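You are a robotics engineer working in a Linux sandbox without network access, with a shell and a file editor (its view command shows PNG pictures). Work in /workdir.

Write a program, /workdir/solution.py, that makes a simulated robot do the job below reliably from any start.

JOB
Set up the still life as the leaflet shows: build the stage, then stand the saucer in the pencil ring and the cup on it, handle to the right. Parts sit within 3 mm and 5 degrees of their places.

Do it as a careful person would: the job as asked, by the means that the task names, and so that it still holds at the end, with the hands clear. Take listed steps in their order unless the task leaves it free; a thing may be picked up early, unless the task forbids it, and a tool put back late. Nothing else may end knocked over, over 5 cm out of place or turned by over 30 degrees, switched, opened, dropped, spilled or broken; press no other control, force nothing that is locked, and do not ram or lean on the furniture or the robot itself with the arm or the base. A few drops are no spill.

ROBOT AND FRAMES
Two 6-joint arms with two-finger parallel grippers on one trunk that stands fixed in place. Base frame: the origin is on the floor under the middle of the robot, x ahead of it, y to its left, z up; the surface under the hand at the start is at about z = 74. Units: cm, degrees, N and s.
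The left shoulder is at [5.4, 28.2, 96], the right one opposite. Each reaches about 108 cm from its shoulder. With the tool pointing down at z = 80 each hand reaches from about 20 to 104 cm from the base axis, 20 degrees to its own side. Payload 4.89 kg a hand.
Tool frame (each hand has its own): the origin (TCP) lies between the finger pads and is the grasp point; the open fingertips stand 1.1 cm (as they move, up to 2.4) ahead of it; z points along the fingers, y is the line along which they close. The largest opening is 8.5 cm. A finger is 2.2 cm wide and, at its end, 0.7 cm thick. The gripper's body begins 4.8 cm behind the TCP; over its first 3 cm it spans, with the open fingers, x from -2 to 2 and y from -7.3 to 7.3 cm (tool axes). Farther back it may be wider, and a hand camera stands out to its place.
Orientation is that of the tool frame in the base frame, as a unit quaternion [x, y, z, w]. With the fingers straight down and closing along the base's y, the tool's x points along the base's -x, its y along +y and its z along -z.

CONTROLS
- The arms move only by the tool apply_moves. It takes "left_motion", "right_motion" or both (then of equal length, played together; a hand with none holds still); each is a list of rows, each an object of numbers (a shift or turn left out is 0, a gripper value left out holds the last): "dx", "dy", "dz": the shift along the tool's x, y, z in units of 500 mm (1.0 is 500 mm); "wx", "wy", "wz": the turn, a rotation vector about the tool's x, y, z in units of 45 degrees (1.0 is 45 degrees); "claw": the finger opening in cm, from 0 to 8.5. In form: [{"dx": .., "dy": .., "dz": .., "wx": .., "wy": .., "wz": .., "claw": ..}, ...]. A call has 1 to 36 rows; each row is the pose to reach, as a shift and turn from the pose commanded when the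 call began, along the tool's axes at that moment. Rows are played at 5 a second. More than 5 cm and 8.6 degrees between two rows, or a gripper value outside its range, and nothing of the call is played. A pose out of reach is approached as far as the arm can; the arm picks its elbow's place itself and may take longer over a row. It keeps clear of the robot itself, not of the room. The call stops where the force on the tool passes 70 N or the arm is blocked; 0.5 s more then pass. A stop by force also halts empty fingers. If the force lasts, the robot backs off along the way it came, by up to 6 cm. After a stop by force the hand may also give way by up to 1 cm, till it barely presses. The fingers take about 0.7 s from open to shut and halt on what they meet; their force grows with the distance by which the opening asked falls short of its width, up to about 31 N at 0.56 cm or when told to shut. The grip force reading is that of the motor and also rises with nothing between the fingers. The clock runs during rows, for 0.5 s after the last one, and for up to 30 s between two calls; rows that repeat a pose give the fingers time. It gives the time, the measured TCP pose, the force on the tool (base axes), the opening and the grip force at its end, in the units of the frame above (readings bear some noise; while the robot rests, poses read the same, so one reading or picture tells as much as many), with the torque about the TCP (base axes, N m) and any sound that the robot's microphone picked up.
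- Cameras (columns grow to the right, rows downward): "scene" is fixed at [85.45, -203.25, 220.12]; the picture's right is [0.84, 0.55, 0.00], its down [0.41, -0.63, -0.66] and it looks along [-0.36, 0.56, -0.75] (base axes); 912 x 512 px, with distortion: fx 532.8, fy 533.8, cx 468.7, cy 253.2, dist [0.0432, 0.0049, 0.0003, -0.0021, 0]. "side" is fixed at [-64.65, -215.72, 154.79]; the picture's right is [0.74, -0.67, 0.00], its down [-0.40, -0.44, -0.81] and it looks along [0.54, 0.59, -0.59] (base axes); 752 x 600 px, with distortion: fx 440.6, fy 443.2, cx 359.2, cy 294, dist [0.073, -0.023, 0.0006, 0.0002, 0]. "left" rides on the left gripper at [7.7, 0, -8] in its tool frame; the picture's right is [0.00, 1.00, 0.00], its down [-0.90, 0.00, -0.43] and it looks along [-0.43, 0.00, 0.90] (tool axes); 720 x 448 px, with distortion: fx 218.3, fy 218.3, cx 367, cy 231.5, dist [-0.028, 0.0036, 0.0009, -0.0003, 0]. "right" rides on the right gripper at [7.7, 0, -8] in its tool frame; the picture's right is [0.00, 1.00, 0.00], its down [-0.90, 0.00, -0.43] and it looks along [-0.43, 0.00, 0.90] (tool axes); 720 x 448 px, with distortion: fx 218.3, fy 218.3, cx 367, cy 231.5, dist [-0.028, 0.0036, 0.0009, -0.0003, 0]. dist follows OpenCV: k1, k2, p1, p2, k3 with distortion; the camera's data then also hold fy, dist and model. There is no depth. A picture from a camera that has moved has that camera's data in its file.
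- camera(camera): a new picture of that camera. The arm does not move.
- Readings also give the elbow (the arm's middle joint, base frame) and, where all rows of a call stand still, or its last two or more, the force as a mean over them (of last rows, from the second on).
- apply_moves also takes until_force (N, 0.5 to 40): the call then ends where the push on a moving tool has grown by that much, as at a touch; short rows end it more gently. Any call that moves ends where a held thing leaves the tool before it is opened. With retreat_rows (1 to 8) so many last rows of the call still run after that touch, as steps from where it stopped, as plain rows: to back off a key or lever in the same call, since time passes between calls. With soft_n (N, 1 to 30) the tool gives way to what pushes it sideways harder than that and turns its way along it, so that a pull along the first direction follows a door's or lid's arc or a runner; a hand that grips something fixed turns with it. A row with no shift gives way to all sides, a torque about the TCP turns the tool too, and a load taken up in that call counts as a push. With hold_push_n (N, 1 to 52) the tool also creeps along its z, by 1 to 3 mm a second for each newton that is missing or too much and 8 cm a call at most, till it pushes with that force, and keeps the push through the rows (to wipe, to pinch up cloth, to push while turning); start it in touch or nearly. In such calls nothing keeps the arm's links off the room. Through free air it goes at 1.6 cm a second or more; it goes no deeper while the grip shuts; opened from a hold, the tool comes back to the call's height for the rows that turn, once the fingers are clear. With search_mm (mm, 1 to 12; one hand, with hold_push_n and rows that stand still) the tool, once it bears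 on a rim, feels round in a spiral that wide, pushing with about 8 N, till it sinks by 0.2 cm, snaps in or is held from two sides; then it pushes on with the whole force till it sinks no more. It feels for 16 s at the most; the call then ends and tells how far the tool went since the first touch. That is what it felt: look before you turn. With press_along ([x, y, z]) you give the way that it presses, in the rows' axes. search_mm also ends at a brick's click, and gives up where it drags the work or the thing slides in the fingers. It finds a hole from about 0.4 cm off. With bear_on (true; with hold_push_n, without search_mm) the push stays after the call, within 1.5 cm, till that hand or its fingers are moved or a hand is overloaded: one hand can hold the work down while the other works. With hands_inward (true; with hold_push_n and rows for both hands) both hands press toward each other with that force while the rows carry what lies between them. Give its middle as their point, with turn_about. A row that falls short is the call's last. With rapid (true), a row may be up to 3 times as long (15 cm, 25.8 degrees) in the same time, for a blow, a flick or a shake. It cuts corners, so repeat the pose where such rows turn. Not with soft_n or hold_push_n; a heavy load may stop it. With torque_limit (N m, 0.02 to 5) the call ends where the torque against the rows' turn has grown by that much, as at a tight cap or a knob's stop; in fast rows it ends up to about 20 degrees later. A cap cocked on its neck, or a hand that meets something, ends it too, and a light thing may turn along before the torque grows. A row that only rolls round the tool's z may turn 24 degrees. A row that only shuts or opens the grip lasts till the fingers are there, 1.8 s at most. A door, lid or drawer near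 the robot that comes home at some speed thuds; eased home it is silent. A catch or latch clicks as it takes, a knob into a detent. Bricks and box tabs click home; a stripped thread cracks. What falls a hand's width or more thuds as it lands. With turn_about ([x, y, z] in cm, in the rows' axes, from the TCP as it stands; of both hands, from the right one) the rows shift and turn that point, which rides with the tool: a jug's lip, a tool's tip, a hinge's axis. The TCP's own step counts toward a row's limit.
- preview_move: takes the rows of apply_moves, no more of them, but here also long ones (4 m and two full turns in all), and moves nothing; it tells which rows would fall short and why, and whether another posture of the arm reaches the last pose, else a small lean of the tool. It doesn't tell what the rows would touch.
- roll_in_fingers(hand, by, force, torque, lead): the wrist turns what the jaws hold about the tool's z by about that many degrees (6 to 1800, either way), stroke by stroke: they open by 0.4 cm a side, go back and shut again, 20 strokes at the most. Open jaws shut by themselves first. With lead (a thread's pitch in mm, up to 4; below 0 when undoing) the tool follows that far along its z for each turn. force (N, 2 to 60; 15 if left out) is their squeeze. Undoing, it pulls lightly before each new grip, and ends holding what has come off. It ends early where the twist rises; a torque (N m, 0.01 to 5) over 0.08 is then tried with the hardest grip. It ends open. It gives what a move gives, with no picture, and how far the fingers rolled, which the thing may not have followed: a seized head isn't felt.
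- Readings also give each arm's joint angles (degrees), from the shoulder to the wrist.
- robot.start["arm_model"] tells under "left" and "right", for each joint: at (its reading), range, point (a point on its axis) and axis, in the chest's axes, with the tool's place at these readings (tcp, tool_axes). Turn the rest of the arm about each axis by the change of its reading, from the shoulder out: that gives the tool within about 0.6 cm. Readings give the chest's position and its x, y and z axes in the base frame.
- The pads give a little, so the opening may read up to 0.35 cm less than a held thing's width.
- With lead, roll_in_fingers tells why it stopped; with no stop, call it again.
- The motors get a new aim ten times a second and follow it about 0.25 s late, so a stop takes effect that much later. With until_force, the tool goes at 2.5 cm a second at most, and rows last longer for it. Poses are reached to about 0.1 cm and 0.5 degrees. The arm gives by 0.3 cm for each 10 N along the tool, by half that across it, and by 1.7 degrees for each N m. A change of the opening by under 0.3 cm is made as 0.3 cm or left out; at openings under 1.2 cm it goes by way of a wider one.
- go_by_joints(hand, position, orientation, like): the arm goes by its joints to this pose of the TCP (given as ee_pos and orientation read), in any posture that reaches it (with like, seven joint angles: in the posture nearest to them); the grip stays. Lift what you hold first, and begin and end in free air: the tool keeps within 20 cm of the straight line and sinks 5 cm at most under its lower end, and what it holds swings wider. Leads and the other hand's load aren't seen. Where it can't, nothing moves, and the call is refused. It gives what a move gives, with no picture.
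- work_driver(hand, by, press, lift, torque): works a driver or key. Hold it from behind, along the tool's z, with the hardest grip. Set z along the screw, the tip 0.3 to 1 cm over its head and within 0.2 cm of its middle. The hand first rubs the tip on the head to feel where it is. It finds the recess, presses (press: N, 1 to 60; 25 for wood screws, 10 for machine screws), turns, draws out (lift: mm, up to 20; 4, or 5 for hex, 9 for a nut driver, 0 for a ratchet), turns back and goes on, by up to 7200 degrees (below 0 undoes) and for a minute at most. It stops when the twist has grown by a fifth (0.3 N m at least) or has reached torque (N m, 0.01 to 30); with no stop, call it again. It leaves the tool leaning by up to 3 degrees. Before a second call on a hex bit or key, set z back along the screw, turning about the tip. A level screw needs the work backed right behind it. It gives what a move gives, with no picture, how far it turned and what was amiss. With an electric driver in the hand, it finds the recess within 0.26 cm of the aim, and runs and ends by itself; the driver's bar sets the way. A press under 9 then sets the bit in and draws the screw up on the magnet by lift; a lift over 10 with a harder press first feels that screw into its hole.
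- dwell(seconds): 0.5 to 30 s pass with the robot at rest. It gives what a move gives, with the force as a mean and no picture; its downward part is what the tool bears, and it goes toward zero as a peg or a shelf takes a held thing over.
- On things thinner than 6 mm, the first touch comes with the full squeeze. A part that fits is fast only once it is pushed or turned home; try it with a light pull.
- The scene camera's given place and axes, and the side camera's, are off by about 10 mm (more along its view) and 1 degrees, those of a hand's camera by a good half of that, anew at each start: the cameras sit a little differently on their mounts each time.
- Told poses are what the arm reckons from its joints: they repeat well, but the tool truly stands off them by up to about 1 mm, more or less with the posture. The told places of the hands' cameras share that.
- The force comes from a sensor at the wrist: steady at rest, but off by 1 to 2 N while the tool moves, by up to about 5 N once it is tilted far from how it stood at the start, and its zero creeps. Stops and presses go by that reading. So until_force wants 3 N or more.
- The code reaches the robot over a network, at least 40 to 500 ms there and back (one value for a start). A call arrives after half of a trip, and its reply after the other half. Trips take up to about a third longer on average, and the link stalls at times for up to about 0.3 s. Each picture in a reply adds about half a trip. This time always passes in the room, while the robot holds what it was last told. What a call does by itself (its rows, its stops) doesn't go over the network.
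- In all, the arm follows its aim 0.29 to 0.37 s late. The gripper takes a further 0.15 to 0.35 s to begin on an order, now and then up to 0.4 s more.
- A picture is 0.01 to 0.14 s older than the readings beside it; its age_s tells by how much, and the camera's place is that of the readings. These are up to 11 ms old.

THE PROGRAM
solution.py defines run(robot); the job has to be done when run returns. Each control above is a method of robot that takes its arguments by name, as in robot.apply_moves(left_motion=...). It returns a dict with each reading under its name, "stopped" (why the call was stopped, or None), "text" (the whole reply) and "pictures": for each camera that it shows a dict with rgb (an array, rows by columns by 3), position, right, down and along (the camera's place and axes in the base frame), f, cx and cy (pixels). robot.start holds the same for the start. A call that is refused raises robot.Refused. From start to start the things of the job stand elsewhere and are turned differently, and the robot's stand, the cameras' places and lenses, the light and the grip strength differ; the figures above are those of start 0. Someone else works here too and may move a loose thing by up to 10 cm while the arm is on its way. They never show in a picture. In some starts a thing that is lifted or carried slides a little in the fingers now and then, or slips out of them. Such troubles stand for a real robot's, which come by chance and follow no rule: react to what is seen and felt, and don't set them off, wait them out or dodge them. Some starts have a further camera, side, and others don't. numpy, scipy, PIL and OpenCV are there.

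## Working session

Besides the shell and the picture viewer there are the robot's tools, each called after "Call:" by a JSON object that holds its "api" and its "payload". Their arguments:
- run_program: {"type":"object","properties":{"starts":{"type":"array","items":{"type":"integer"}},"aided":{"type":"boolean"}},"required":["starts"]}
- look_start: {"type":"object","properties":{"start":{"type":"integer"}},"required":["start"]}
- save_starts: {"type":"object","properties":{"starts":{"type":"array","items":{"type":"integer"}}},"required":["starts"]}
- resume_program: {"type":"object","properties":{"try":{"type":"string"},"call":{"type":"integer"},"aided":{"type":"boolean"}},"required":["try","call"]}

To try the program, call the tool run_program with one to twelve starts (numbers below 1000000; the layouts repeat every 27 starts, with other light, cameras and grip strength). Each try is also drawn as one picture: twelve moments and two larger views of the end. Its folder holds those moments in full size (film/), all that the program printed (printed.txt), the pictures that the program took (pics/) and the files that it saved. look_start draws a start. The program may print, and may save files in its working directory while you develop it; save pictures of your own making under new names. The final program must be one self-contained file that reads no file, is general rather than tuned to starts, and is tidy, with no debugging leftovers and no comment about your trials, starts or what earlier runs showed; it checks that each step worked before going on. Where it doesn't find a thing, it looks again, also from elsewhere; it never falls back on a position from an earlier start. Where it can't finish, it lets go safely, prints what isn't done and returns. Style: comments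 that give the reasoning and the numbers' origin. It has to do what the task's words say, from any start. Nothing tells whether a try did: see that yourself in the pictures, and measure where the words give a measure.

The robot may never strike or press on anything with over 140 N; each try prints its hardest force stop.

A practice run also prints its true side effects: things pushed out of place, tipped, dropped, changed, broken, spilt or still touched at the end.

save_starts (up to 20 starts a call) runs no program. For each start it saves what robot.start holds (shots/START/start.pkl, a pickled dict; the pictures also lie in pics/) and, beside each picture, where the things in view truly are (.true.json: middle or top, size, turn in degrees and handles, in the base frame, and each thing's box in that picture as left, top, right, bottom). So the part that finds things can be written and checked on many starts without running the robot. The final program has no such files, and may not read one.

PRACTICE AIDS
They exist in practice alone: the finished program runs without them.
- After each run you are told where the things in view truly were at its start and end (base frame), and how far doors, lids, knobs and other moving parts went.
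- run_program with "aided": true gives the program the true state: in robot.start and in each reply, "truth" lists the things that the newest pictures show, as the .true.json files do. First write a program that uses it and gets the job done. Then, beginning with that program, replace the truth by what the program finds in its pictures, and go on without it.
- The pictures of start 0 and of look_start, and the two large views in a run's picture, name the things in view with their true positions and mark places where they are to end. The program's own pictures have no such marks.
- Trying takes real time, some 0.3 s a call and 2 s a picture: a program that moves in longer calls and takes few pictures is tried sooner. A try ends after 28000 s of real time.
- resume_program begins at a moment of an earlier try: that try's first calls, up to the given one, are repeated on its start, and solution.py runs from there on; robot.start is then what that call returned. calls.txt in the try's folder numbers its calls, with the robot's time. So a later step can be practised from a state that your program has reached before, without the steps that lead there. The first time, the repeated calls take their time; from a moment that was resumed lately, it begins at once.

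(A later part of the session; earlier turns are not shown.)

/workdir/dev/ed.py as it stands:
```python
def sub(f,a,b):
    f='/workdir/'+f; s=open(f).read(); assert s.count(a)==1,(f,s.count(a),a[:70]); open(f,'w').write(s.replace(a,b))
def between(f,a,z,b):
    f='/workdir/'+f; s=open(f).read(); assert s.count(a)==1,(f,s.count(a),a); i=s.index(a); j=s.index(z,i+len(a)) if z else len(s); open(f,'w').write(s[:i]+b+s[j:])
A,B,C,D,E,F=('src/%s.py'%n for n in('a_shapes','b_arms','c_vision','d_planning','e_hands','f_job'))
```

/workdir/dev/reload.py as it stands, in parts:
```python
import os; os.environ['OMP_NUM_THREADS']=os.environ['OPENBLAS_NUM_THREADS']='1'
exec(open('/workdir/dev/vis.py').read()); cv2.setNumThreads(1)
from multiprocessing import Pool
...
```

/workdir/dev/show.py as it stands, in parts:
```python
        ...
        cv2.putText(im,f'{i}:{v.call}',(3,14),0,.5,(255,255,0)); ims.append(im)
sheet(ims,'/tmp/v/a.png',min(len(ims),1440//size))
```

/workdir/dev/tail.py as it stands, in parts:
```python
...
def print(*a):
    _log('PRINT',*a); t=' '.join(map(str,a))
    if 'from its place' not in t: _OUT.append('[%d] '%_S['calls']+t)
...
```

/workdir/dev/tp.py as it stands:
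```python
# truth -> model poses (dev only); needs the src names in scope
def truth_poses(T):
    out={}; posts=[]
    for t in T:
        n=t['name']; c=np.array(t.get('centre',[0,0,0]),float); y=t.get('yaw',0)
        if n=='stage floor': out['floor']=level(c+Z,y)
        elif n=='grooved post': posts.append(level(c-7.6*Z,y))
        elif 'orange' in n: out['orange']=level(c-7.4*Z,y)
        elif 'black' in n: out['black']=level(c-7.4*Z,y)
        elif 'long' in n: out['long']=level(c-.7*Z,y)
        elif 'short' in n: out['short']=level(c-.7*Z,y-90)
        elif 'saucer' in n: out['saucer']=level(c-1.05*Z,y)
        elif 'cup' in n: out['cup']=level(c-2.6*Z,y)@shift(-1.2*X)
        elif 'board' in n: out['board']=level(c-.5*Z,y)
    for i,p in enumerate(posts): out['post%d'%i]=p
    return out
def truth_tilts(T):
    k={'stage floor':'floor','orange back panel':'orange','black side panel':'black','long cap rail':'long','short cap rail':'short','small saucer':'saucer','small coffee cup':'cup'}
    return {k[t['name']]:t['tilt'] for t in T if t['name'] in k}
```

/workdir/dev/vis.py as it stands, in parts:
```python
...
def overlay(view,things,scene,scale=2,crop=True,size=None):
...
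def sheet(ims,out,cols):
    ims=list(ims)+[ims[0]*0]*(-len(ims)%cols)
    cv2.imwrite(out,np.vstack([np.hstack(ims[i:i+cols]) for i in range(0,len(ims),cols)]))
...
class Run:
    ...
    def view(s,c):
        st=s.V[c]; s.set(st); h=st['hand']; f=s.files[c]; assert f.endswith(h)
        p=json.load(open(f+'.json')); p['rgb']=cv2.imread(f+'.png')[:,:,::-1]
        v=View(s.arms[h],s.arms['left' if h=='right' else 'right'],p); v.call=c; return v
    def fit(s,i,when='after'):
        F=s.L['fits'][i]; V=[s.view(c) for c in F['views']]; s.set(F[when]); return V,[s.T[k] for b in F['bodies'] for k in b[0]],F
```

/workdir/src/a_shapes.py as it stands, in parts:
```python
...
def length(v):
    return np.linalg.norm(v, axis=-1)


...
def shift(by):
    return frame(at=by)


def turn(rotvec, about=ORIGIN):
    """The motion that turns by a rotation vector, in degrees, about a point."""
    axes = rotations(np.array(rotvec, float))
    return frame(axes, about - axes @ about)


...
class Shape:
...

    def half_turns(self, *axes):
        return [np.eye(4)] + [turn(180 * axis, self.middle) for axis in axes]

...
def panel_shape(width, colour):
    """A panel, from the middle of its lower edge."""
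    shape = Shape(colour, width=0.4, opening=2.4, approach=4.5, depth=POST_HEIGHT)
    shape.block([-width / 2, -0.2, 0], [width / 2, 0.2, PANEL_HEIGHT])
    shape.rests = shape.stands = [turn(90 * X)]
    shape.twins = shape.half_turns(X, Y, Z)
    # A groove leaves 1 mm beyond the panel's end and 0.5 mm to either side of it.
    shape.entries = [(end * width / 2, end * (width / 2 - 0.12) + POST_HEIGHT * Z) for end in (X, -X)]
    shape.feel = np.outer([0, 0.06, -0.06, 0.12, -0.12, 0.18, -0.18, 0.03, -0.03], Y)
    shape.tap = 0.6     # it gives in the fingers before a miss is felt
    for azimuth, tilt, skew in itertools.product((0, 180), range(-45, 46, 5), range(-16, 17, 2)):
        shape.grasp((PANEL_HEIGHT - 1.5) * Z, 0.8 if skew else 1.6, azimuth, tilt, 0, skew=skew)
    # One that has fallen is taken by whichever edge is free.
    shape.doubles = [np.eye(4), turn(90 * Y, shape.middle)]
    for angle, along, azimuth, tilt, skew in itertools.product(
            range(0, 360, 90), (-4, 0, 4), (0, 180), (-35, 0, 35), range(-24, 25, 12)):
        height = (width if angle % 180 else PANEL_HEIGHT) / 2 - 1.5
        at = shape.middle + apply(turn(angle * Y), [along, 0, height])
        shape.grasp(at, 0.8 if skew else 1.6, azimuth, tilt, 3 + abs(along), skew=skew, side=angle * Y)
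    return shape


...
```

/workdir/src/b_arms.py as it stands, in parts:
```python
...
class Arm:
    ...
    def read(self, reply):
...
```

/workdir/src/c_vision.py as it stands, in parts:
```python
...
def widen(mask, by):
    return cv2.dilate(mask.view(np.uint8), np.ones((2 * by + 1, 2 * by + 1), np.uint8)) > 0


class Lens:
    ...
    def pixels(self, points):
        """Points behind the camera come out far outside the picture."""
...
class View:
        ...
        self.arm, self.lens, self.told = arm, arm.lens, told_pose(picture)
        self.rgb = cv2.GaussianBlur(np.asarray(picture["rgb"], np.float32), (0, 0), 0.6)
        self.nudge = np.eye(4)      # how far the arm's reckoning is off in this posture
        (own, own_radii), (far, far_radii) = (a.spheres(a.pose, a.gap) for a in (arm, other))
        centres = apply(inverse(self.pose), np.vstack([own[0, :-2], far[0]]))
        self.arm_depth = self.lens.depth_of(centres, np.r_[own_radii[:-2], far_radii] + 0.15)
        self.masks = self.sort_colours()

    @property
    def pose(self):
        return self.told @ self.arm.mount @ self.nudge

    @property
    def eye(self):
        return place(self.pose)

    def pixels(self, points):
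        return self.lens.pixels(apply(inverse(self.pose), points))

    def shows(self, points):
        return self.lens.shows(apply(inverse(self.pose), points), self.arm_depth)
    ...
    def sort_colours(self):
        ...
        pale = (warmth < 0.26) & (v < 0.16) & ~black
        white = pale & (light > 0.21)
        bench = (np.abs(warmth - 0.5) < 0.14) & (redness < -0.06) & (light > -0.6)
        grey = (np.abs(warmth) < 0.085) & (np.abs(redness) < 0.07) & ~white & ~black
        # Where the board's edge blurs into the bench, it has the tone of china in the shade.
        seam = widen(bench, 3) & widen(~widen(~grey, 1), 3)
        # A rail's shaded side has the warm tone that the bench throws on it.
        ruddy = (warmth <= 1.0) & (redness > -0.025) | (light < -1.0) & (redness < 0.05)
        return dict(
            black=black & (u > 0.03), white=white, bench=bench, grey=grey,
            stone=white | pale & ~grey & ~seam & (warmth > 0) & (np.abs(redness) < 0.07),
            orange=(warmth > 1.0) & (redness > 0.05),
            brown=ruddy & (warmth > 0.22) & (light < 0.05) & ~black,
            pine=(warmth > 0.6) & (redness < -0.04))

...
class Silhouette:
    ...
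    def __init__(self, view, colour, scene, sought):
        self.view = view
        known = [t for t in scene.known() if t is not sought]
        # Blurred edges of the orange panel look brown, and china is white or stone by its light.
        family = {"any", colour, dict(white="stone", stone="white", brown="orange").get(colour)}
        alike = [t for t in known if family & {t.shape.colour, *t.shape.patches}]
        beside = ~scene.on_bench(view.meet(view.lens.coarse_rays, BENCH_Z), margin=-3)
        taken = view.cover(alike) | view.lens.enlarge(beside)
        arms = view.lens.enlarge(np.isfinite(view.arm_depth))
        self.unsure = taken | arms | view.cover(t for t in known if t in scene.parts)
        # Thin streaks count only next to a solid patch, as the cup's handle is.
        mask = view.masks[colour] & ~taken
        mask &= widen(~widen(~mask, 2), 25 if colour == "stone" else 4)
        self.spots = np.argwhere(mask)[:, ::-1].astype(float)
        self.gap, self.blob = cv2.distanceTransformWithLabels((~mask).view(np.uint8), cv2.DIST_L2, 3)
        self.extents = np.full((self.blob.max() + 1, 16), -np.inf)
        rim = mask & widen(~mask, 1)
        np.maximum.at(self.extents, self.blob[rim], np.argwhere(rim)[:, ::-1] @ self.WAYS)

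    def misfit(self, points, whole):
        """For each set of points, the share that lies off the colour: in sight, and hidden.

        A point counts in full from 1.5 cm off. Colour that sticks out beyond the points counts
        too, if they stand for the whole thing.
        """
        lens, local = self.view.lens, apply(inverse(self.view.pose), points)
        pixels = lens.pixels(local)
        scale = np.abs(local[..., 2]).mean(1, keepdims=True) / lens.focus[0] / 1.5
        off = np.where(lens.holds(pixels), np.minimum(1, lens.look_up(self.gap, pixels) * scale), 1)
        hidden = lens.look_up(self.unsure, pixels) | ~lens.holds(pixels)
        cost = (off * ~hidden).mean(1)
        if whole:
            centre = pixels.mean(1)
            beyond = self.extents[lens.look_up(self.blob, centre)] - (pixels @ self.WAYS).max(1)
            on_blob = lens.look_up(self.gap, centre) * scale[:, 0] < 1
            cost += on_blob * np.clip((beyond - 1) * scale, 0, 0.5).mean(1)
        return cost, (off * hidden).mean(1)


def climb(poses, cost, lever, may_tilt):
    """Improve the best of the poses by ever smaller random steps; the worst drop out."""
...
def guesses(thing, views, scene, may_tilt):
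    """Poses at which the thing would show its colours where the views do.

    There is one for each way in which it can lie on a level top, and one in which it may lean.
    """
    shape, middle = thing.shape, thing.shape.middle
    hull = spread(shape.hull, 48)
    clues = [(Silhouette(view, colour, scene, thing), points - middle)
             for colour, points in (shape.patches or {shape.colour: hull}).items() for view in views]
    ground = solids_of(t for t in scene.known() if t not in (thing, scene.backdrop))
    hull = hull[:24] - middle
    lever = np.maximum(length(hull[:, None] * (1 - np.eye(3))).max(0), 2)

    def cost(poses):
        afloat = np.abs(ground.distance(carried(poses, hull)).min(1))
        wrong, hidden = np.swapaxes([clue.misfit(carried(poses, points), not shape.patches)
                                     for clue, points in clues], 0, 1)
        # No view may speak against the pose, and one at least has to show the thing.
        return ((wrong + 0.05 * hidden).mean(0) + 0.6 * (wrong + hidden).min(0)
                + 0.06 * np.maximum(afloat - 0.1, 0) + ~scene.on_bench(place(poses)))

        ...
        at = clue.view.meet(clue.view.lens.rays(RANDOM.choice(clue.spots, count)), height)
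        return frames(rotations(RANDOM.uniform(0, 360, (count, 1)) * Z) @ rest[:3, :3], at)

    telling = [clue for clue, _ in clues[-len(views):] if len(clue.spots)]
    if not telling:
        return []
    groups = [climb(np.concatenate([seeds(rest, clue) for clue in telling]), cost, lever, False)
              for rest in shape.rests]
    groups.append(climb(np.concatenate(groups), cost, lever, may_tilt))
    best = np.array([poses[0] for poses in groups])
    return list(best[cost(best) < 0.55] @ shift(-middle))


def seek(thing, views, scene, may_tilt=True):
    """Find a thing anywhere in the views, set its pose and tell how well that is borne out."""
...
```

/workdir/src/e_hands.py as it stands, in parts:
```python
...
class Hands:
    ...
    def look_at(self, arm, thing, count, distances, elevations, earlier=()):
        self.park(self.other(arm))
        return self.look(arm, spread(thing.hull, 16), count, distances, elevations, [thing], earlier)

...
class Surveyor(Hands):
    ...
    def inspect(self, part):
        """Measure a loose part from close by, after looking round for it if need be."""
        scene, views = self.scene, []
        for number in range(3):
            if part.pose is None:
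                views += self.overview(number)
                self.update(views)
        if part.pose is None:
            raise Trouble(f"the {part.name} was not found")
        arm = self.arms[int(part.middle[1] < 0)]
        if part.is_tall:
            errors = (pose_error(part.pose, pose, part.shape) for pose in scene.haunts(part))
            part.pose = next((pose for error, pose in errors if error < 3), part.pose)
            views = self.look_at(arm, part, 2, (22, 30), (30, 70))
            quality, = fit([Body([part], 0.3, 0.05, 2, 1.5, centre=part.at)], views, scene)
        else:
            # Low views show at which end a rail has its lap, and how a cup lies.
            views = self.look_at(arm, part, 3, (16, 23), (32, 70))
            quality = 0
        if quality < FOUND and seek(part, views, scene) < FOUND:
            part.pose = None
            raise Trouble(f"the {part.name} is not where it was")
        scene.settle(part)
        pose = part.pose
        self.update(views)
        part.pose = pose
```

View /workdir/runs/020_start1/film.png

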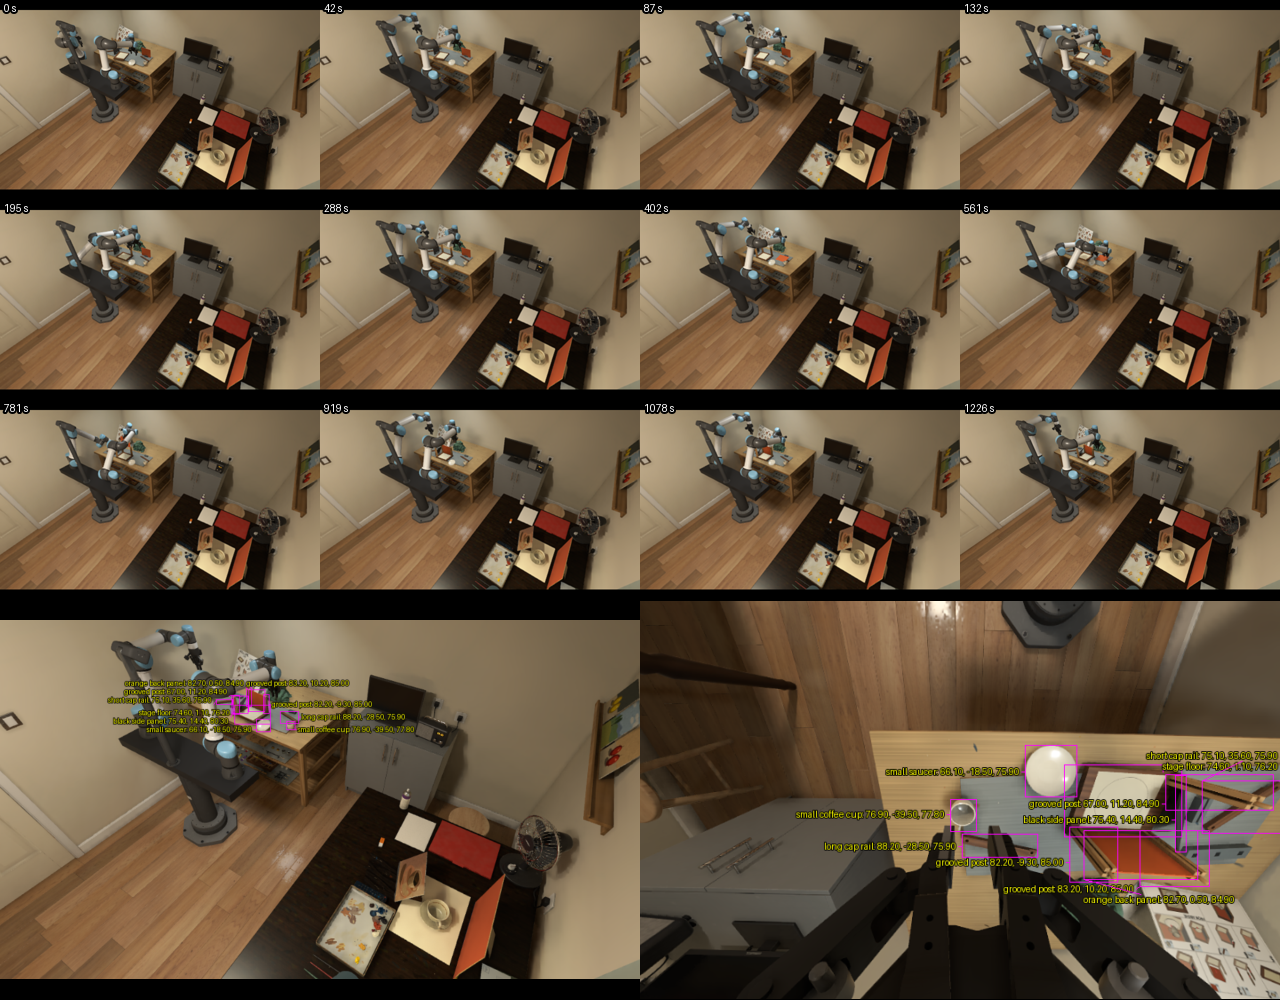

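```bash
cd /workdir && for s in 1 2 4 6; do echo start $s; grep "seek.*black" runs/020_start$s/dev.txt | head -7 | cut -c1-120; done
```

```text
start 1
[323 865] seek#68 black side panel [318, 319, 322, 323] 0.25 black err [-1.42 -4.44  2.61] [ -0.5 -83.9  10.5]
[327 870] seek#69 black side panel [326, 327] 0.26 black err [ 5.64 -7.17 -6.24] [-83.4  37.  -51. ]
[334 887] seek#70 black side panel [330, 332, 334] 0.2 black err [20.43 20.92 -8.77] [91.9 32.2  3.3]
[343 915] seek#72 black side panel [338, 339, 342, 343] 0.24 black err [-1.24 -4.39  2.47] [  0.5 -85.5  10.3]
[347 920] seek#73 black side panel [346, 347] 0.23 black err [-1.3  -4.29  2.64] [-14.1   3.2  -1.5]
[351 933] seek#74 black side panel [346, 347, 350, 351] 0.23 black err [-1.24 -4.41  2.51] [  0.2 -85.6  10.5]
[355 942] seek#75 black side panel [346, 347, 350, 351, 354, 355] 0.21 black err [-0.55  3.55 -4.73] [76.8 12.9 -2. ]
start 2
[393 1061] seek#66 black side panel [388, 389, 392, 393] 0.18 black err [-0.48  4.76  1.35] [  8.  -86.4 -12.5]
[397 1066] seek#67 black side panel [396, 397] 0.17 black err [-2.67 -6.76  3.4 ] [  8.5 -89.5  -0.4]
[401 1079] seek#68 black side panel [396, 397, 400, 401] 0.17 black err [-0.49  4.73  1.3 ] [  7.4 -86.4 -12.8]
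[405 1088] seek#69 black side panel [396, 397, 400, 401, 404, 405] 0.21 black err [-0.47  4.7   1.32] [ 1.8  2.4 -9.2]
[415 1120] seek#71 black side panel [410, 411, 414, 415] 0.26 black err [-2.34 -3.07 -7.  ] [-78.8  60.1 -67.2]
[423 1139] seek#72 black side panel [418, 420, 423] 0.24 black err [-2.53 -3.46 -6.91] [-80.9 -13.4   0.1]
[432 1168] seek#74 black side panel [427, 428, 431, 432] 0.17 black err [-0.54  4.73  1.33] [  8.3 -86.3 -11.8]
start 4
[340 972] seek#72 black side panel [335, 336, 339, 340] 0.17 black err [0.61 4.38 0.45] [ 7.   4.  -0.8]
[344 978] seek#73 black side panel [343, 344] 0.21 black err [ 61.43 -43.16  -7.93] [ 90.2 -38.2 -37.4]
[348 991] seek#74 black side panel [343, 344, 347, 348] 0.18 black err [0.59 4.22 0.32] [ 2.5  4.7 -1.4]
[352 1001] seek#75 black side panel [343, 344, 347, 348, 351, 352] 0.25 black err [-0.26  2.68  0.74] [-0.1 88.5  2.1]
[362 1035] seek#77 black side panel [357, 358, 361, 362] 0.17 black err [0.6  4.36 0.47] [ 7.   4.1 -1.4]
[366 1041] seek#78 black side panel [365, 366] 0.16 black err [0.41 4.73 0.59] [ 12.5 -87.9   3.8]
[370 1054] seek#79 black side panel [365, 366, 369, 370] 0.17 black err [0.59 4.33 0.41] [ 7.7  4.  -2.5]
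start 6
[376 1066] seek#65 black side panel [371, 372, 375, 376] 0.17 black err [-2.79 -6.71  6.79] [-37.6  83.  -35.2]
[380 1072] seek#66 black side panel [379, 380] 0.17 black err [-1.7  -6.69  6.97] [  1.4   0.6 -46.3]
[384 1084] seek#67 black side panel [379, 380, 383, 384] 0.14 black err [-1.97 -6.75  6.85] [-35.7  80.1 -34.3]
[388 1094] seek#68 black side panel [379, 380, 383, 384, 387, 388] 0.14 black err [-2.15 -7.64  6.79] [ 10.7  -1.7 -46. 
[398 1127] seek#70 black side panel [393, 394, 397, 398] 0.17 black err [-2.2  -6.64  6.87] [-37.9  82.3 -35.5]
[402 1133] seek#71 black side panel [401, 402] 0.16 black err [-2.27 -7.71  6.83] [-31.   82.1 -28.9]
[406 1145] seek#72 black side panel [401, 402, 405, 406] 0.16 black err [-2.5  -6.75  6.82] [-34.9  80.9 -35. ]
```

```bash
cd /workdir && mkdir -p /tmp/v && cat > dev/near.py <<'E'
# near.py name size RUN:call,call ... : crops round the true middle of a thing, with its mask
exec(open('/workdir/dev/vis.py').read())
name=sys.argv[1]; size=int(sys.argv[2]); ims=[]
for a in sys.argv[3:]:
    r,cs=a.split(':'); R=Run(r)
    cs=list(map(int,cs.split(',')))
    c=[t['centre'] for k in cs for t in R.V[k]['truth'] if name in t['name']][0]
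    print(r,c)
    for k in cs:
        v=R.view(k); p=v.pixels(np.array(c,float)); h=int(18*218/length(v.eye-c))
        im=np.clip(255*(v.rgb[:,:,::-1]/255)**.7,0,255).astype(np.uint8).copy()
        if os.environ.get('M'):
            m=v.masks[os.environ['M']]; im[m&widen(~m,1)]=(0,255,0)
        im=cv2.resize(cv2.getRectSubPix(im,(2*h,2*h),tuple(map(float,np.clip(p,0,[719,447])))),(size,size),interpolation=cv2.INTER_CUBIC)
        cv2.putText(im,f'{r[-3:]}:{k}',(3,14),0,.5,(255,255,0)); ims.append(im)
sheet(ims,'/tmp/v/a.png',min(len(ims),1440//size))
E
python3 dev/near.py black 240 020_start1:346,347,350,351,354,355 020_start2:396,397,400,401,404,405 020_start4:343,344,347,348,351,352 020_start6:379,380,383,384,387,388
```

```text
020_start1 [74.9, 18.1, 81.8]
020_start2 [72.4, 25.3, 81.3]
020_start4 [76.1, 24.6, 82.0]
020_start6 [74.7, 20.2, 77.6]
```

View /tmp/v/a.png

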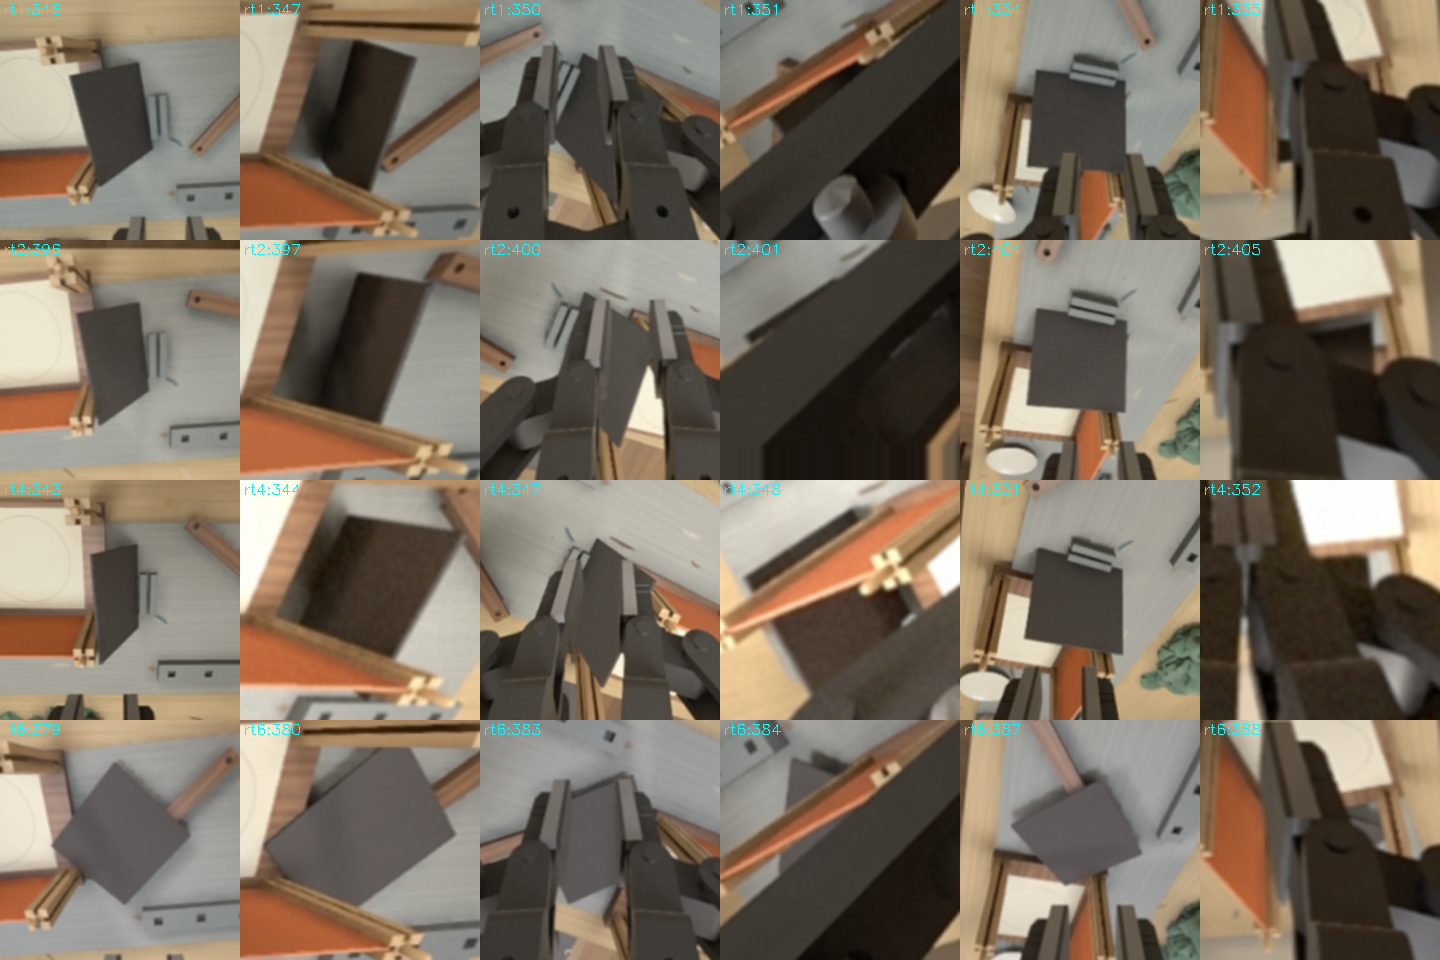

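```bash
cd /workdir && cat > /tmp/t.py <<'E'
exec(open('/workdir/dev/vis.py').read())
for r,cs in [('020_start1',(346,347,354)),('020_start2',(396,397,404)),('020_start4',(343,344,351)),('020_start6',(379,380,387))]:
    R=Run(r)
    c=[t['centre'] for k in cs for t in R.V[k]['truth'] if 'black' in t['name']][0]
    for k in cs:
        v=R.view(k); x,y=v.pixels(np.array(c,float)).astype(int)
        r_,g,b=cv2.split(np.log(cv2.GaussianBlur(v.rgb,(0,0),.6)+4)); t=np.dstack([r_-g,g-b,g])-v.arm.grey
        u,vv,l=cv2.split(t); ground=((np.hypot(u,vv)<.03)|(np.hypot(u-.2,vv-.3)<.03))&(np.abs(l)<.35)
        p=t[y-6:y+7,x-6:x+7].reshape(-1,3)
        print(r,k,p.mean(0)-[0,0,np.median(l[ground])],p.std(0),v.masks['black'][y-6:y+7,x-6:x+7].mean().round(2))
E
python3 /tmp/t.py;  M=black python3 dev/near.py black 240 020_start1:346,347,354 020_start2:396,397,404 020_start4:343,344,351 020_start6:379,380,387
```

```text
020_start1 346 [ 0.08  0.04 -1.31] [0.01 0.02 0.02] 1.0
020_start1 347 [ 0.27  0.25 -1.87] [0.02 0.02 0.14] 0.05
020_start1 354 [ 0.08  0.03 -1.24] [0.02 0.01 0.02] 1.0
020_start2 396 [ 0.09  0.04 -1.25] [0.01 0.01 0.02] 1.0
020_start2 397 [ 0.25  0.23 -2.  ] [0.02 0.03 0.23] 0.41
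020_start2 404 [ 0.08  0.02 -1.15] [0.01 0.01 0.01] 1.0
020_start4 343 [ 0.1   0.05 -1.27] [0.01 0.01 0.02] 1.0
020_start4 344 [ 0.24  0.24 -1.78] [0.03 0.03 0.06] 0.48
020_start4 351 [ 0.1   0.04 -1.25] [0.01 0.01 0.01] 1.0
020_start6 379 [ 0.07 -0.01 -0.8 ] [0.01 0.   0.02] 0.0
020_start6 380 [ 0.07 -0.   -0.82] [0.01 0.   0.02] 0.0
020_start6 387 [ 0.07 -0.01 -0.79] [0.01 0.   0.01] 0.0
020_start1 [74.9, 18.1, 81.8]
020_start2 [72.4, 25.3, 81.3]
020_start4 [76.1, 24.6, 82.0]
020_start6 [74.7, 20.2, 77.6]
```

View /tmp/v/a.png

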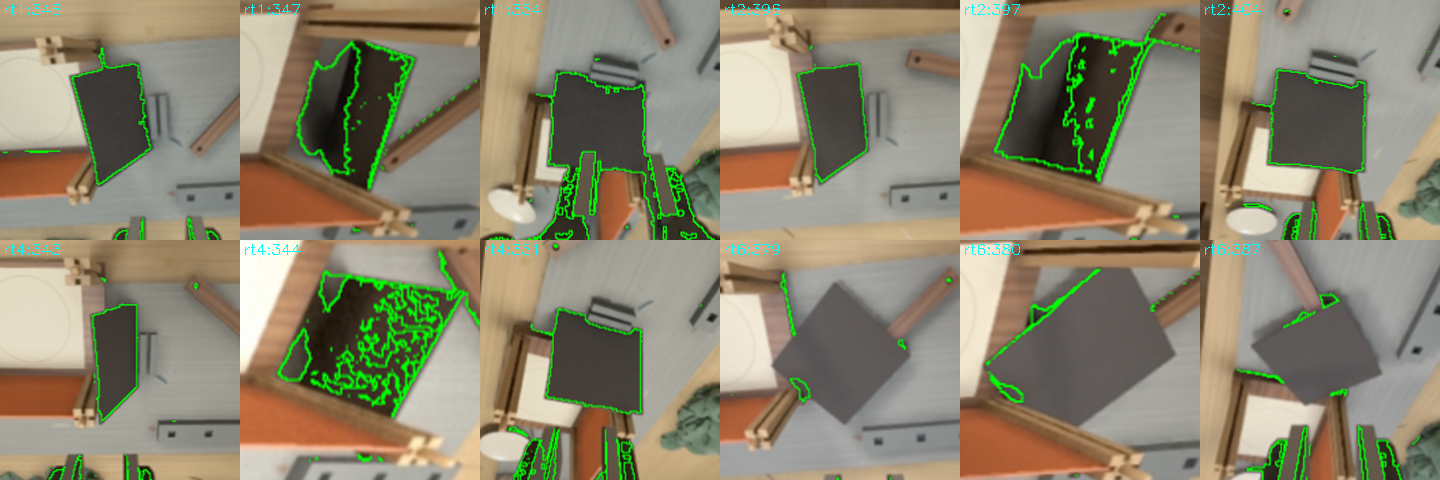

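```bash
cd /workdir && python3 - <<'E'
exec(open('/workdir/dev/ed.py').read())
sub(C,'''        return dict(
            black=black & (u > 0.03), white''','''        # The black panel is a reddish grey where it faces the lamps, and warm from below.
        sooty = (light < -0.55) & (redness > 0.045) & (warmth < 0.2) | (light < -1.6) & (warmth < 0.6)
        return dict(
            black=black & (u > 0.03) | sooty, white''')
sub(A,'''    shape.rests = shape.stands = [turn(90 * X)]
''','''    shape.rests = [turn(tilt * X) for tilt in (90, 55, 25)]     # lying, or leaning on something
    shape.stands = shape.rests[:1]
''')
E
cat > /tmp/t.py <<'E'
exec(open('/workdir/dev/vis.py').read())
ims=[]
for r,n,cs in [('020_start1','black',(318,319,322,323)),('020_start2','black',(388,389,392,393)),('020_start4','black',(335,336,339,340)),('020_start6','black',(371,372,375,376))]+[('020_start%d'%s,'orange',None) for s in (3,4,5)]:
    R=Run(r)
    if cs is None: cs=[F['views'] for F in R.L['fits'] if F['bodies']==[(['orange'],None)]][0]
    V=[R.view(k) for k in cs]; t=R.T[n]
    c=[t['centre'] for k in cs for t in R.V[k]['truth'] if n in t['name']][0]
    for rep in range(3):
        t.pose=None; t0=time.time(); q=seek(t,V,R.sc); print(r,cs,c,round(q,2),t.middle-c if t.pose is not None else None,round(time.time()-t0,1))
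    ims+=[overlay(v,[t],R.sc,2,True,180) for v in V]
sheet(ims,'/tmp/v/a.png',8)
E
python3 /tmp/t.py
```

```text
020_start1 (318, 319, 322, 323) [74.9, 18.1, 81.8] 0.69 [-0.09  0.02 -0.05] 1.8
020_start1 (318, 319, 322, 323) [74.9, 18.1, 81.8] 0.69 [-0.09  0.03 -0.02] 1.9
020_start1 (318, 319, 322, 323) [74.9, 18.1, 81.8] 0.69 [-0.09  0.03 -0.02] 1.9
020_start2 (388, 389, 392, 393) [72.4, 25.3, 81.3] 0.32 [  7.37 -14.78   1.24] 1.8
020_start2 (388, 389, 392, 393) [72.4, 25.3, 81.3] 0.74 [0.03 0.06 0.05] 1.9
020_start2 (388, 389, 392, 393) [72.4, 25.3, 81.3] 0.34 [  7.1  -16.59   0.91] 1.9
020_start4 (335, 336, 339, 340) [76.1, 24.6, 82.0] 0.19 [0.57 4.05 0.32] 1.9
020_start4 (335, 336, 339, 340) [76.1, 24.6, 82.0] 0.7 [-0.05  0.01 -0.13] 2.1
020_start4 (335, 336, 339, 340) [76.1, 24.6, 82.0] 0.18 [0.57 4.05 0.25] 1.9
020_start6 (371, 372, 375, 376) [74.7, 20.2, 77.6] 0.73 [-0.02 -0.02  0.07] 2.0
020_start6 (371, 372, 375, 376) [74.7, 20.2, 77.6] 0.74 [-0.02 -0.02  0.07] 1.9
020_start6 (371, 372, 375, 376) [74.7, 20.2, 77.6] 0.72 [-0.02 -0.01  0.07] 2.0Traceback (most recent call last):
  File "/tmp/t.py", line 5, in <module>
    if cs is None: cs=[F['views'] for F in R.L['fits'] if F['bodies']==[(['orange'],None)]][0]
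                                                          ^^^^^^^^^^^^^^^^^^^^^^^^^^^^^^^^
ValueError: The truth value of an array with more than one element is ambiguous. Use a.any() or a.all()
```

View /tmp/v/a.png

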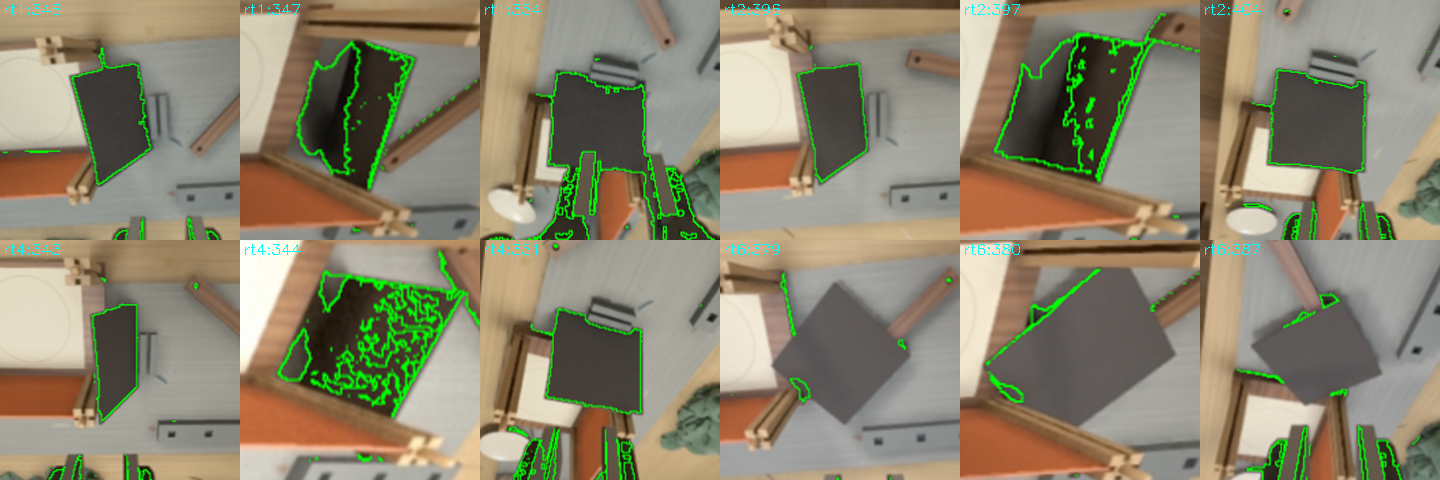

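```bash
cd /workdir && nproc && cat > dev/pseek.py <<'E'
# re-run every panel seek of some runs; report success against the true middle
exec(open('/workdir/dev/vis.py').read())
import multiprocessing as mp
def job(a):
    global RANDOM
    r,i=a; R=Run(r); V,(t,),F=R.fit(i,'before'); n=F['bodies'][0][0][0]
    c=[t_['centre'] for k in F['views'] for t_ in R.V[k]['truth'] if n in t_['name']]
    if not c: return r,i,n,F['views'],None,[]
    out=[]; p=t.pose
    for rep in range(3):
        RANDOM=np.random.default_rng(rep); t.pose=None; q=seek(t,V,R.sc); out.append((round(q,2),round(float(length(t.middle-c[0])),1) if t.pose is not None else 99))
    return r,i,n,F['views'],c[0],out
jobs=[]
for d in sorted(glob.glob('/workdir/runs/'+sys.argv[1]+'*')):
    r=os.path.basename(d); R=Run(r); cnt={}
    for i,F in enumerate(R.L['fits']):
        b=F['bodies'][0]
        if b[1] is None and b[0][0] in sys.argv[2:]:
            cnt[b[0][0]]=cnt.get(b[0][0],0)+1
            if cnt[b[0][0]]<=6: jobs.append((r,i))
cv2.setNumThreads(1)
with mp.Pool(int(os.environ.get('J',4))) as P: res=P.map(job,jobs,1)
ok=tot=0
for r,i,n,vs,c,out in res:
    g=sum(e<.6 and q>.35 for q,e in out); ok+=g; tot+=len(out)
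    if g<len(out): print(r,i,n,vs,c,[(float(q),e) for q,e in out])
print(ok,tot)
E
time OMP_NUM_THREADS=1 OPENBLAS_NUM_THREADS=1 python3 dev/pseek.py 020 orange black
```

```text
2
020_start1 70 black [330, 332, 334] [74.9, 18.1, 81.8] [(0.15, 14.4), (0.13, 13.6), (0.23, 13.7)]
020_start1 74 black [346, 347, 350, 351] [74.9, 18.1, 81.8] [(0.69, 0.1), (0.69, 0.1), (0.23, 5.3)]
020_start2 66 black [388, 389, 392, 393] [72.4, 25.3, 81.3] [(0.33, 17.7), (0.36, 18.2), (0.23, 17.5)]
020_start2 68 black [396, 397, 400, 401] [72.4, 25.3, 81.3] [(0.33, 16.6), (0.19, 5.3), (0.18, 5.0)]
020_start2 69 black [396, 397, 400, 401, 404, 405] [72.4, 25.3, 81.3] [(0.78, 0.1), (0.2, 4.9), (0.35, 18.3)]
020_start2 72 black [418, 420, 423] [72.4, 25.3, 81.3] [(0.23, 69.7), (0.25, 70.7), (0.22, 62.4)]
020_start3 48 orange [170, 172, 174] [97.6, -20.1, 76.4] [(0.16, 29.7), (0.37, 1.2), (0.16, 29.7)]
020_start3 50 orange [186, 188, 190] [97.6, -20.1, 76.4] [(0.19, 6.6), (0.65, 0.1), (0.36, 1.1)]
020_start4 47 orange [157, 158, 161, 162] [99.0, 8.4, 77.9] [(0.18, 6.3), (0.15, 7.2), (0.14, 20.2)]
020_start4 48 orange [165, 166] [99.0, 8.4, 77.9] [(0.38, 3.2), (0.45, 0.9), (0.3, 0.7)]
020_start4 49 orange [169, 172, 175] [99.0, 8.4, 77.9] [(0.33, 2.1), (0.33, 2.1), (0.32, 1.9)]
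020_start4 51 orange [179, 180, 183, 184] [99.0, 8.4, 77.9] [(0.15, 6.3), (0.15, 20.3), (0.15, 20.3)]
020_start4 52 orange [187, 188] [99.0, 8.4, 77.9] [(0.28, 7.3), (0.28, 7.8), (0.4, 2.4)]
020_start4 53 orange [191, 194, 196] [99.0, 8.4, 77.9] [(0.76, 0.1), (0.31, 1.6), (0.76, 0.1)]
020_start4 72 black [335, 336, 339, 340] [76.1, 24.6, 82.0] [(0.5, 1.5), (0.27, 3.0), (0.69, 0.1)]
020_start4 74 black [343, 344, 347, 348] [76.1, 24.6, 82.0] [(0.2, 4.3), (0.2, 4.0), (0.49, 1.4)]
020_start4 75 black [343, 344, 347, 348, 351, 352] [76.1, 24.6, 82.0] [(0.32, 2.2), (0.32, 2.5), (0.32, 2.3)]
020_start4 77 black [357, 358, 361, 362] [76.1, 24.6, 82.0] [(0.18, 3.9), (0.21, 3.6), (0.71, 0.2)]
020_start4 78 black [365, 366] [76.1, 24.6, 82.0] [(0.6, 1.2), (0.59, 1.3), (0.49, 75.5)]
020_start5 49 orange [162, 163, 166, 167] [98.9, -20.1, 76.5] [(0.14, 28.8), (0.14, 27.9), (0.13, 29.0)]
020_start5 50 orange [170, 171] [98.9, -20.1, 76.5] [(0.22, 10.8), (0.23, 11.0), (0.15, 10.7)]
020_start5 51 orange [170, 171, 174, 175] [98.9, -20.1, 76.5] [(0.15, 29.2), (0.15, 29.2), (0.15, 29.3)]
020_start5 52 orange [170, 171, 174, 175, 178, 179] [98.9, -20.1, 76.5] [(0.16, 28.1), (0.16, 28.1), (0.16, 28.1)]
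020_start5 54 orange [184, 185, 188, 189] [98.9, -20.1, 76.5] [(0.15, 28.1), (0.17, 8.7), (0.14, 28.1)]
020_start5 55 orange [192, 193] [98.9, -20.1, 76.5] [(0.13, 28.0), (0.13, 28.2), (0.13, 28.2)]
107 174
real	3m7.875s
user	6m6.169s
sys	0m2.187s
```

```bash
cd /workdir && M=orange python3 dev/near.py orange 240 020_start3:170,172,174 020_start4:169,172,175 020_start5:170,171,174,175,178,179
```

```text
020_start3 [97.6, -20.1, 76.4]
020_start4 [99.0, 8.4, 77.9]
020_start5 [98.9, -20.1, 76.5]
```

View /tmp/v/a.png

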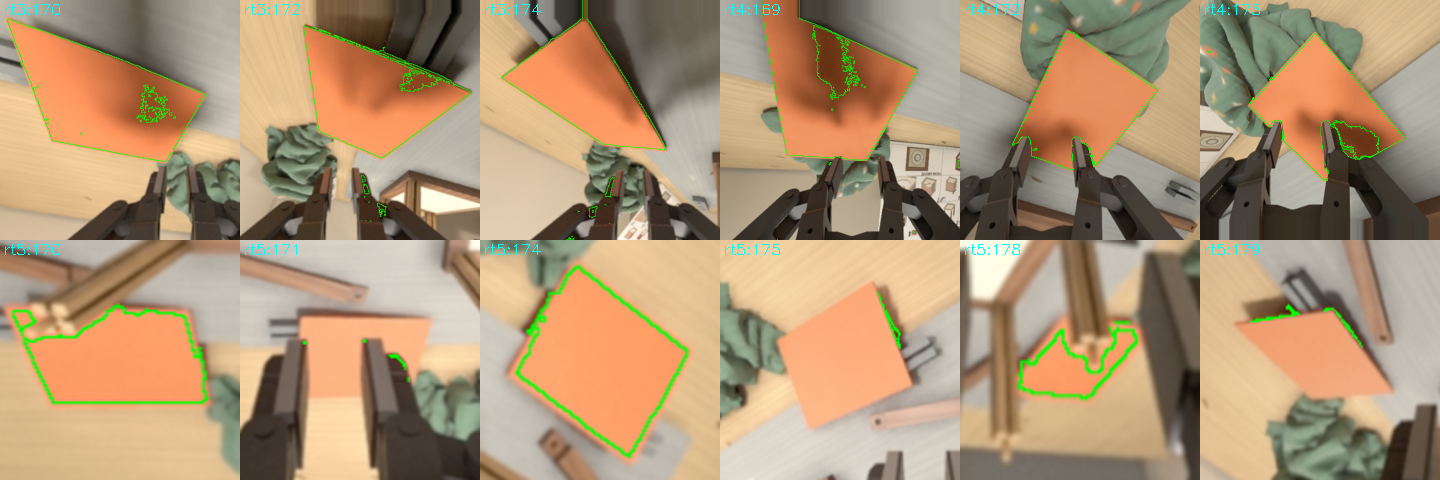

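```bash
cd /workdir && python3 -c "import cv2;print(cv2.__version__,hasattr(cv2,'approxPolyN'))"; cat > /tmp/t.py <<'E'
exec(open('/workdir/dev/vis.py').read())
for r,n,cs in [('020_start5','orange',(170,174,175,179)),('020_start3','orange',(170,172)),('020_start1','orange',(165,167)),('020_start6','orange',(165,167)),('020_start5','long',(171,174,175,179)),('020_start1','short',(346,354)),('020_start6','short',(379,387))]:
    R=Run(r)
    c=[t['centre'] for k in cs for t in R.V[k]['truth'] if n in t['name']][0]
    for k in cs:
        v=R.view(k); x,y=v.pixels(np.array(c,float)+.7*Z).round().astype(int)
        r_,g,b=cv2.split(np.log(cv2.GaussianBlur(v.rgb,(0,0),.6)+4)); t=np.dstack([r_-g,g-b,g])-v.arm.grey
        u,vv,l=cv2.split(t); ground=((np.hypot(u,vv)<.03)|(np.hypot(u-.2,vv-.3)<.03))&(np.abs(l)<.35)
        p=t[y-1:y+2,x-1:x+2].reshape(-1,3).mean(0)
        print(r,n,k,'warm %.2f red %.2f light %.2f'%(p[0]+p[1],p[0]-p[1],p[2]-np.median(l[ground])),v.rgb[y,x].round())
E
python3 /tmp/t.py
```

```text
4.12.0 True
020_start5 orange 170 warm 1.14 red 0.16 light -0.19 [255. 127.  70.]
020_start5 orange 174 warm 1.09 red 0.13 light -0.20 [255. 132.  74.]
020_start5 orange 175 warm 0.85 red 0.12 light -0.14 [255. 149.  94.]
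020_start5 orange 179 warm 0.86 red 0.14 light -0.09 [237. 136.  86.]
020_start3 orange 170 warm 1.31 red 0.20 light -0.66 [202.  88.  43.]
020_start3 orange 172 warm 1.16 red 0.15 light -0.27 [254. 123.  65.]
020_start1 orange 165 warm 1.27 red 0.22 light -0.31 [195.  92.  50.]
020_start1 orange 167 warm 1.33 red 0.21 light -0.21 [189.  87.  45.]
020_start6 orange 165 warm 1.46 red 0.18 light -0.68 [156.  66.  31.]
020_start6 orange 167 warm 1.26 red 0.21 light -0.41 [183.  85.  46.]
020_start5 long 171 warm 0.52 red 0.08 light -0.30 [187. 131.  97.]
020_start5 long 174 warm 0.74 red 0.06 light -0.53 [148.  95.  60.]
020_start5 long 175 warm 0.26 red 0.11 light -0.01 [217. 171. 146.]
020_start5 long 179 warm 0.49 red 0.09 light -0.28 [160. 113.  85.]
020_start1 short 346 warm 0.60 red 0.09 light -0.51 [101.  74.  52.]
020_start1 short 354 warm 0.35 red 0.16 light -0.24 [121.  97.  83.]
020_start6 short 379 warm 0.47 red 0.14 light -0.43 [120.  88.  72.]
020_start6 short 387 warm 0.38 red 0.15 light -0.25 [133. 101.  88.]
```

```bash
cd /workdir && python3 - <<'E'
exec(open('/workdir/dev/ed.py').read())
sub(C,'''        return dict(
            black=black & (u > 0.03) | sooty''','''        # The brighter the light on the orange panel, the paler it is.
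        orange = ((warmth > 1.0) | (warmth > 0.65) & (warmth + light > 0.5)) & (redness > 0.05)
        return dict(
            black=black & (u > 0.03) | sooty''')
sub(C,'''            orange=(warmth > 1.0) & (redness > 0.05),
            brown=ruddy & (warmth > 0.22) & (light < 0.05) & ~black,''','''            orange=orange, brown=ruddy & (warmth > 0.22) & (light < 0.05) & ~black & ~orange,''')
sub(A,'''    shape.rests = [turn(tilt * X) for tilt in (90, 55, 25)]     # lying, or leaning on something
    shape.stands = shape.rests[:1]
''','''    shape.rests = [turn(tilt * X) for tilt in (90, 35)]     # lying, or leaning on something
    shape.stands = shape.rests[:1]
''')
sub(A,'''    def half_turns(self''','''    @property
    def is_panel(self):
        return np.ptp(self.hull[:, 1]) < 1

    def half_turns(self''')
sub(C,'''        family = {"any", colour, dict(white="stone", stone="white", brown="orange").get(colour)}
''','''        family = {colour, dict(white="stone", stone="white", brown="orange").get(colour)}
        if not sought.shape.is_panel:   # nothing on the leaflet is as large as a panel
            family.add("any")
''')
sub(C,'''        self.spots = np.argwhere(mask)[:, ::-1].astype(float)
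''','''        self.mask, self.spots = mask, np.argwhere(mask)[:, ::-1].astype(float)
''')
sub(C,'''    def misfit(self, points, whole):''','''    def corner_poses(self, shape):
        """Poses of a panel's middle that put its corners on those of a large patch."""
        corners = np.array([[-1, 0, -1], [1, 0, -1], [1, 0, 1], [-1, 0, 1]]) * np.ptp(shape.hull, 0) / 2
        patches, _ = cv2.findContours(self.mask.view(np.uint8), cv2.RETR_EXTERNAL, cv2.CHAIN_APPROX_SIMPLE)
        for hull in (cv2.convexHull(patch) for patch in patches if cv2.contourArea(patch) > 500):
            quad = cv2.approxPolyN(hull, 4).reshape(-1, 2) if len(hull) > 4 else hull[:, 0]
            rays = self.view.lens.rays(quad.astype(float))
            for first in range(2) if len(quad) == 4 else ():
                _, turns, shifts, _ = cv2.solvePnPGeneric(
                    corners, np.roll(rays[:, :2] / rays[:, 2:], first, 0), np.eye(3), None,
                    flags=cv2.SOLVEPNP_IPPE)
                for rotvec, at in zip(turns, shifts):
                    if np.isfinite([rotvec, at]).all():
                        yield self.view.pose @ shift(at.ravel()) @ turn(np.degrees(rotvec.ravel()))

    def misfit(self, points, whole):''')
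sub(C,'''    groups.append(climb(np.concatenate(groups), cost, lever, may_tilt))
    best = np.array([poses[0] for poses in groups])
''','''    groups.append(climb(np.concatenate(groups), cost, lever, may_tilt))
    cornered = [pose for clue in telling if shape.is_panel for pose in clue.corner_poses(shape)]
    best = np.array([poses[0] for poses in groups] + sorted(cornered, key=lambda p: cost(p[None])[0])[:4])
''')
sub(C,'''    There is one for each way in which it can lie on a level top, and one in which it may lean.
''','''    There is one for each way in which it can lie on a level top, and one in which it may lean.
    A panel's corners give some more.
''')
sub(E,'''            views = self.look_at(arm, part, 3, (16, 23), (32, 70))''','''            views = self.look_at(arm, part, 3, (23, 32) if part.shape.is_panel else (16, 23), (32, 70))''')
E
time J=2 OMP_NUM_THREADS=1 OPENBLAS_NUM_THREADS=1 python3 dev/pseek.py 020 orange black
```

```text
020_start1 70 black [330, 332, 334] [74.9, 18.1, 81.8] [(0.25, 1.3), (0.24, 1.7), (0.25, 1.8)]
020_start4 48 orange [165, 166] [99.0, 8.4, 77.9] [(0.27, 19.8), (0.3, 5.8), (0.36, 3.5)]
020_start4 77 black [357, 358, 361, 362] [76.1, 24.6, 82.0] [(0.23, 11.5), (0.51, 1.4), (0.5, 1.2)]
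020_start5 55 orange [192, 193] [98.9, -20.1, 76.5] [(0.13, 28.2), (0.13, 28.2), (0.16, 12.0)]
162 174
real	2m31.613s
user	4m55.313s
sys	0m1.296s
```

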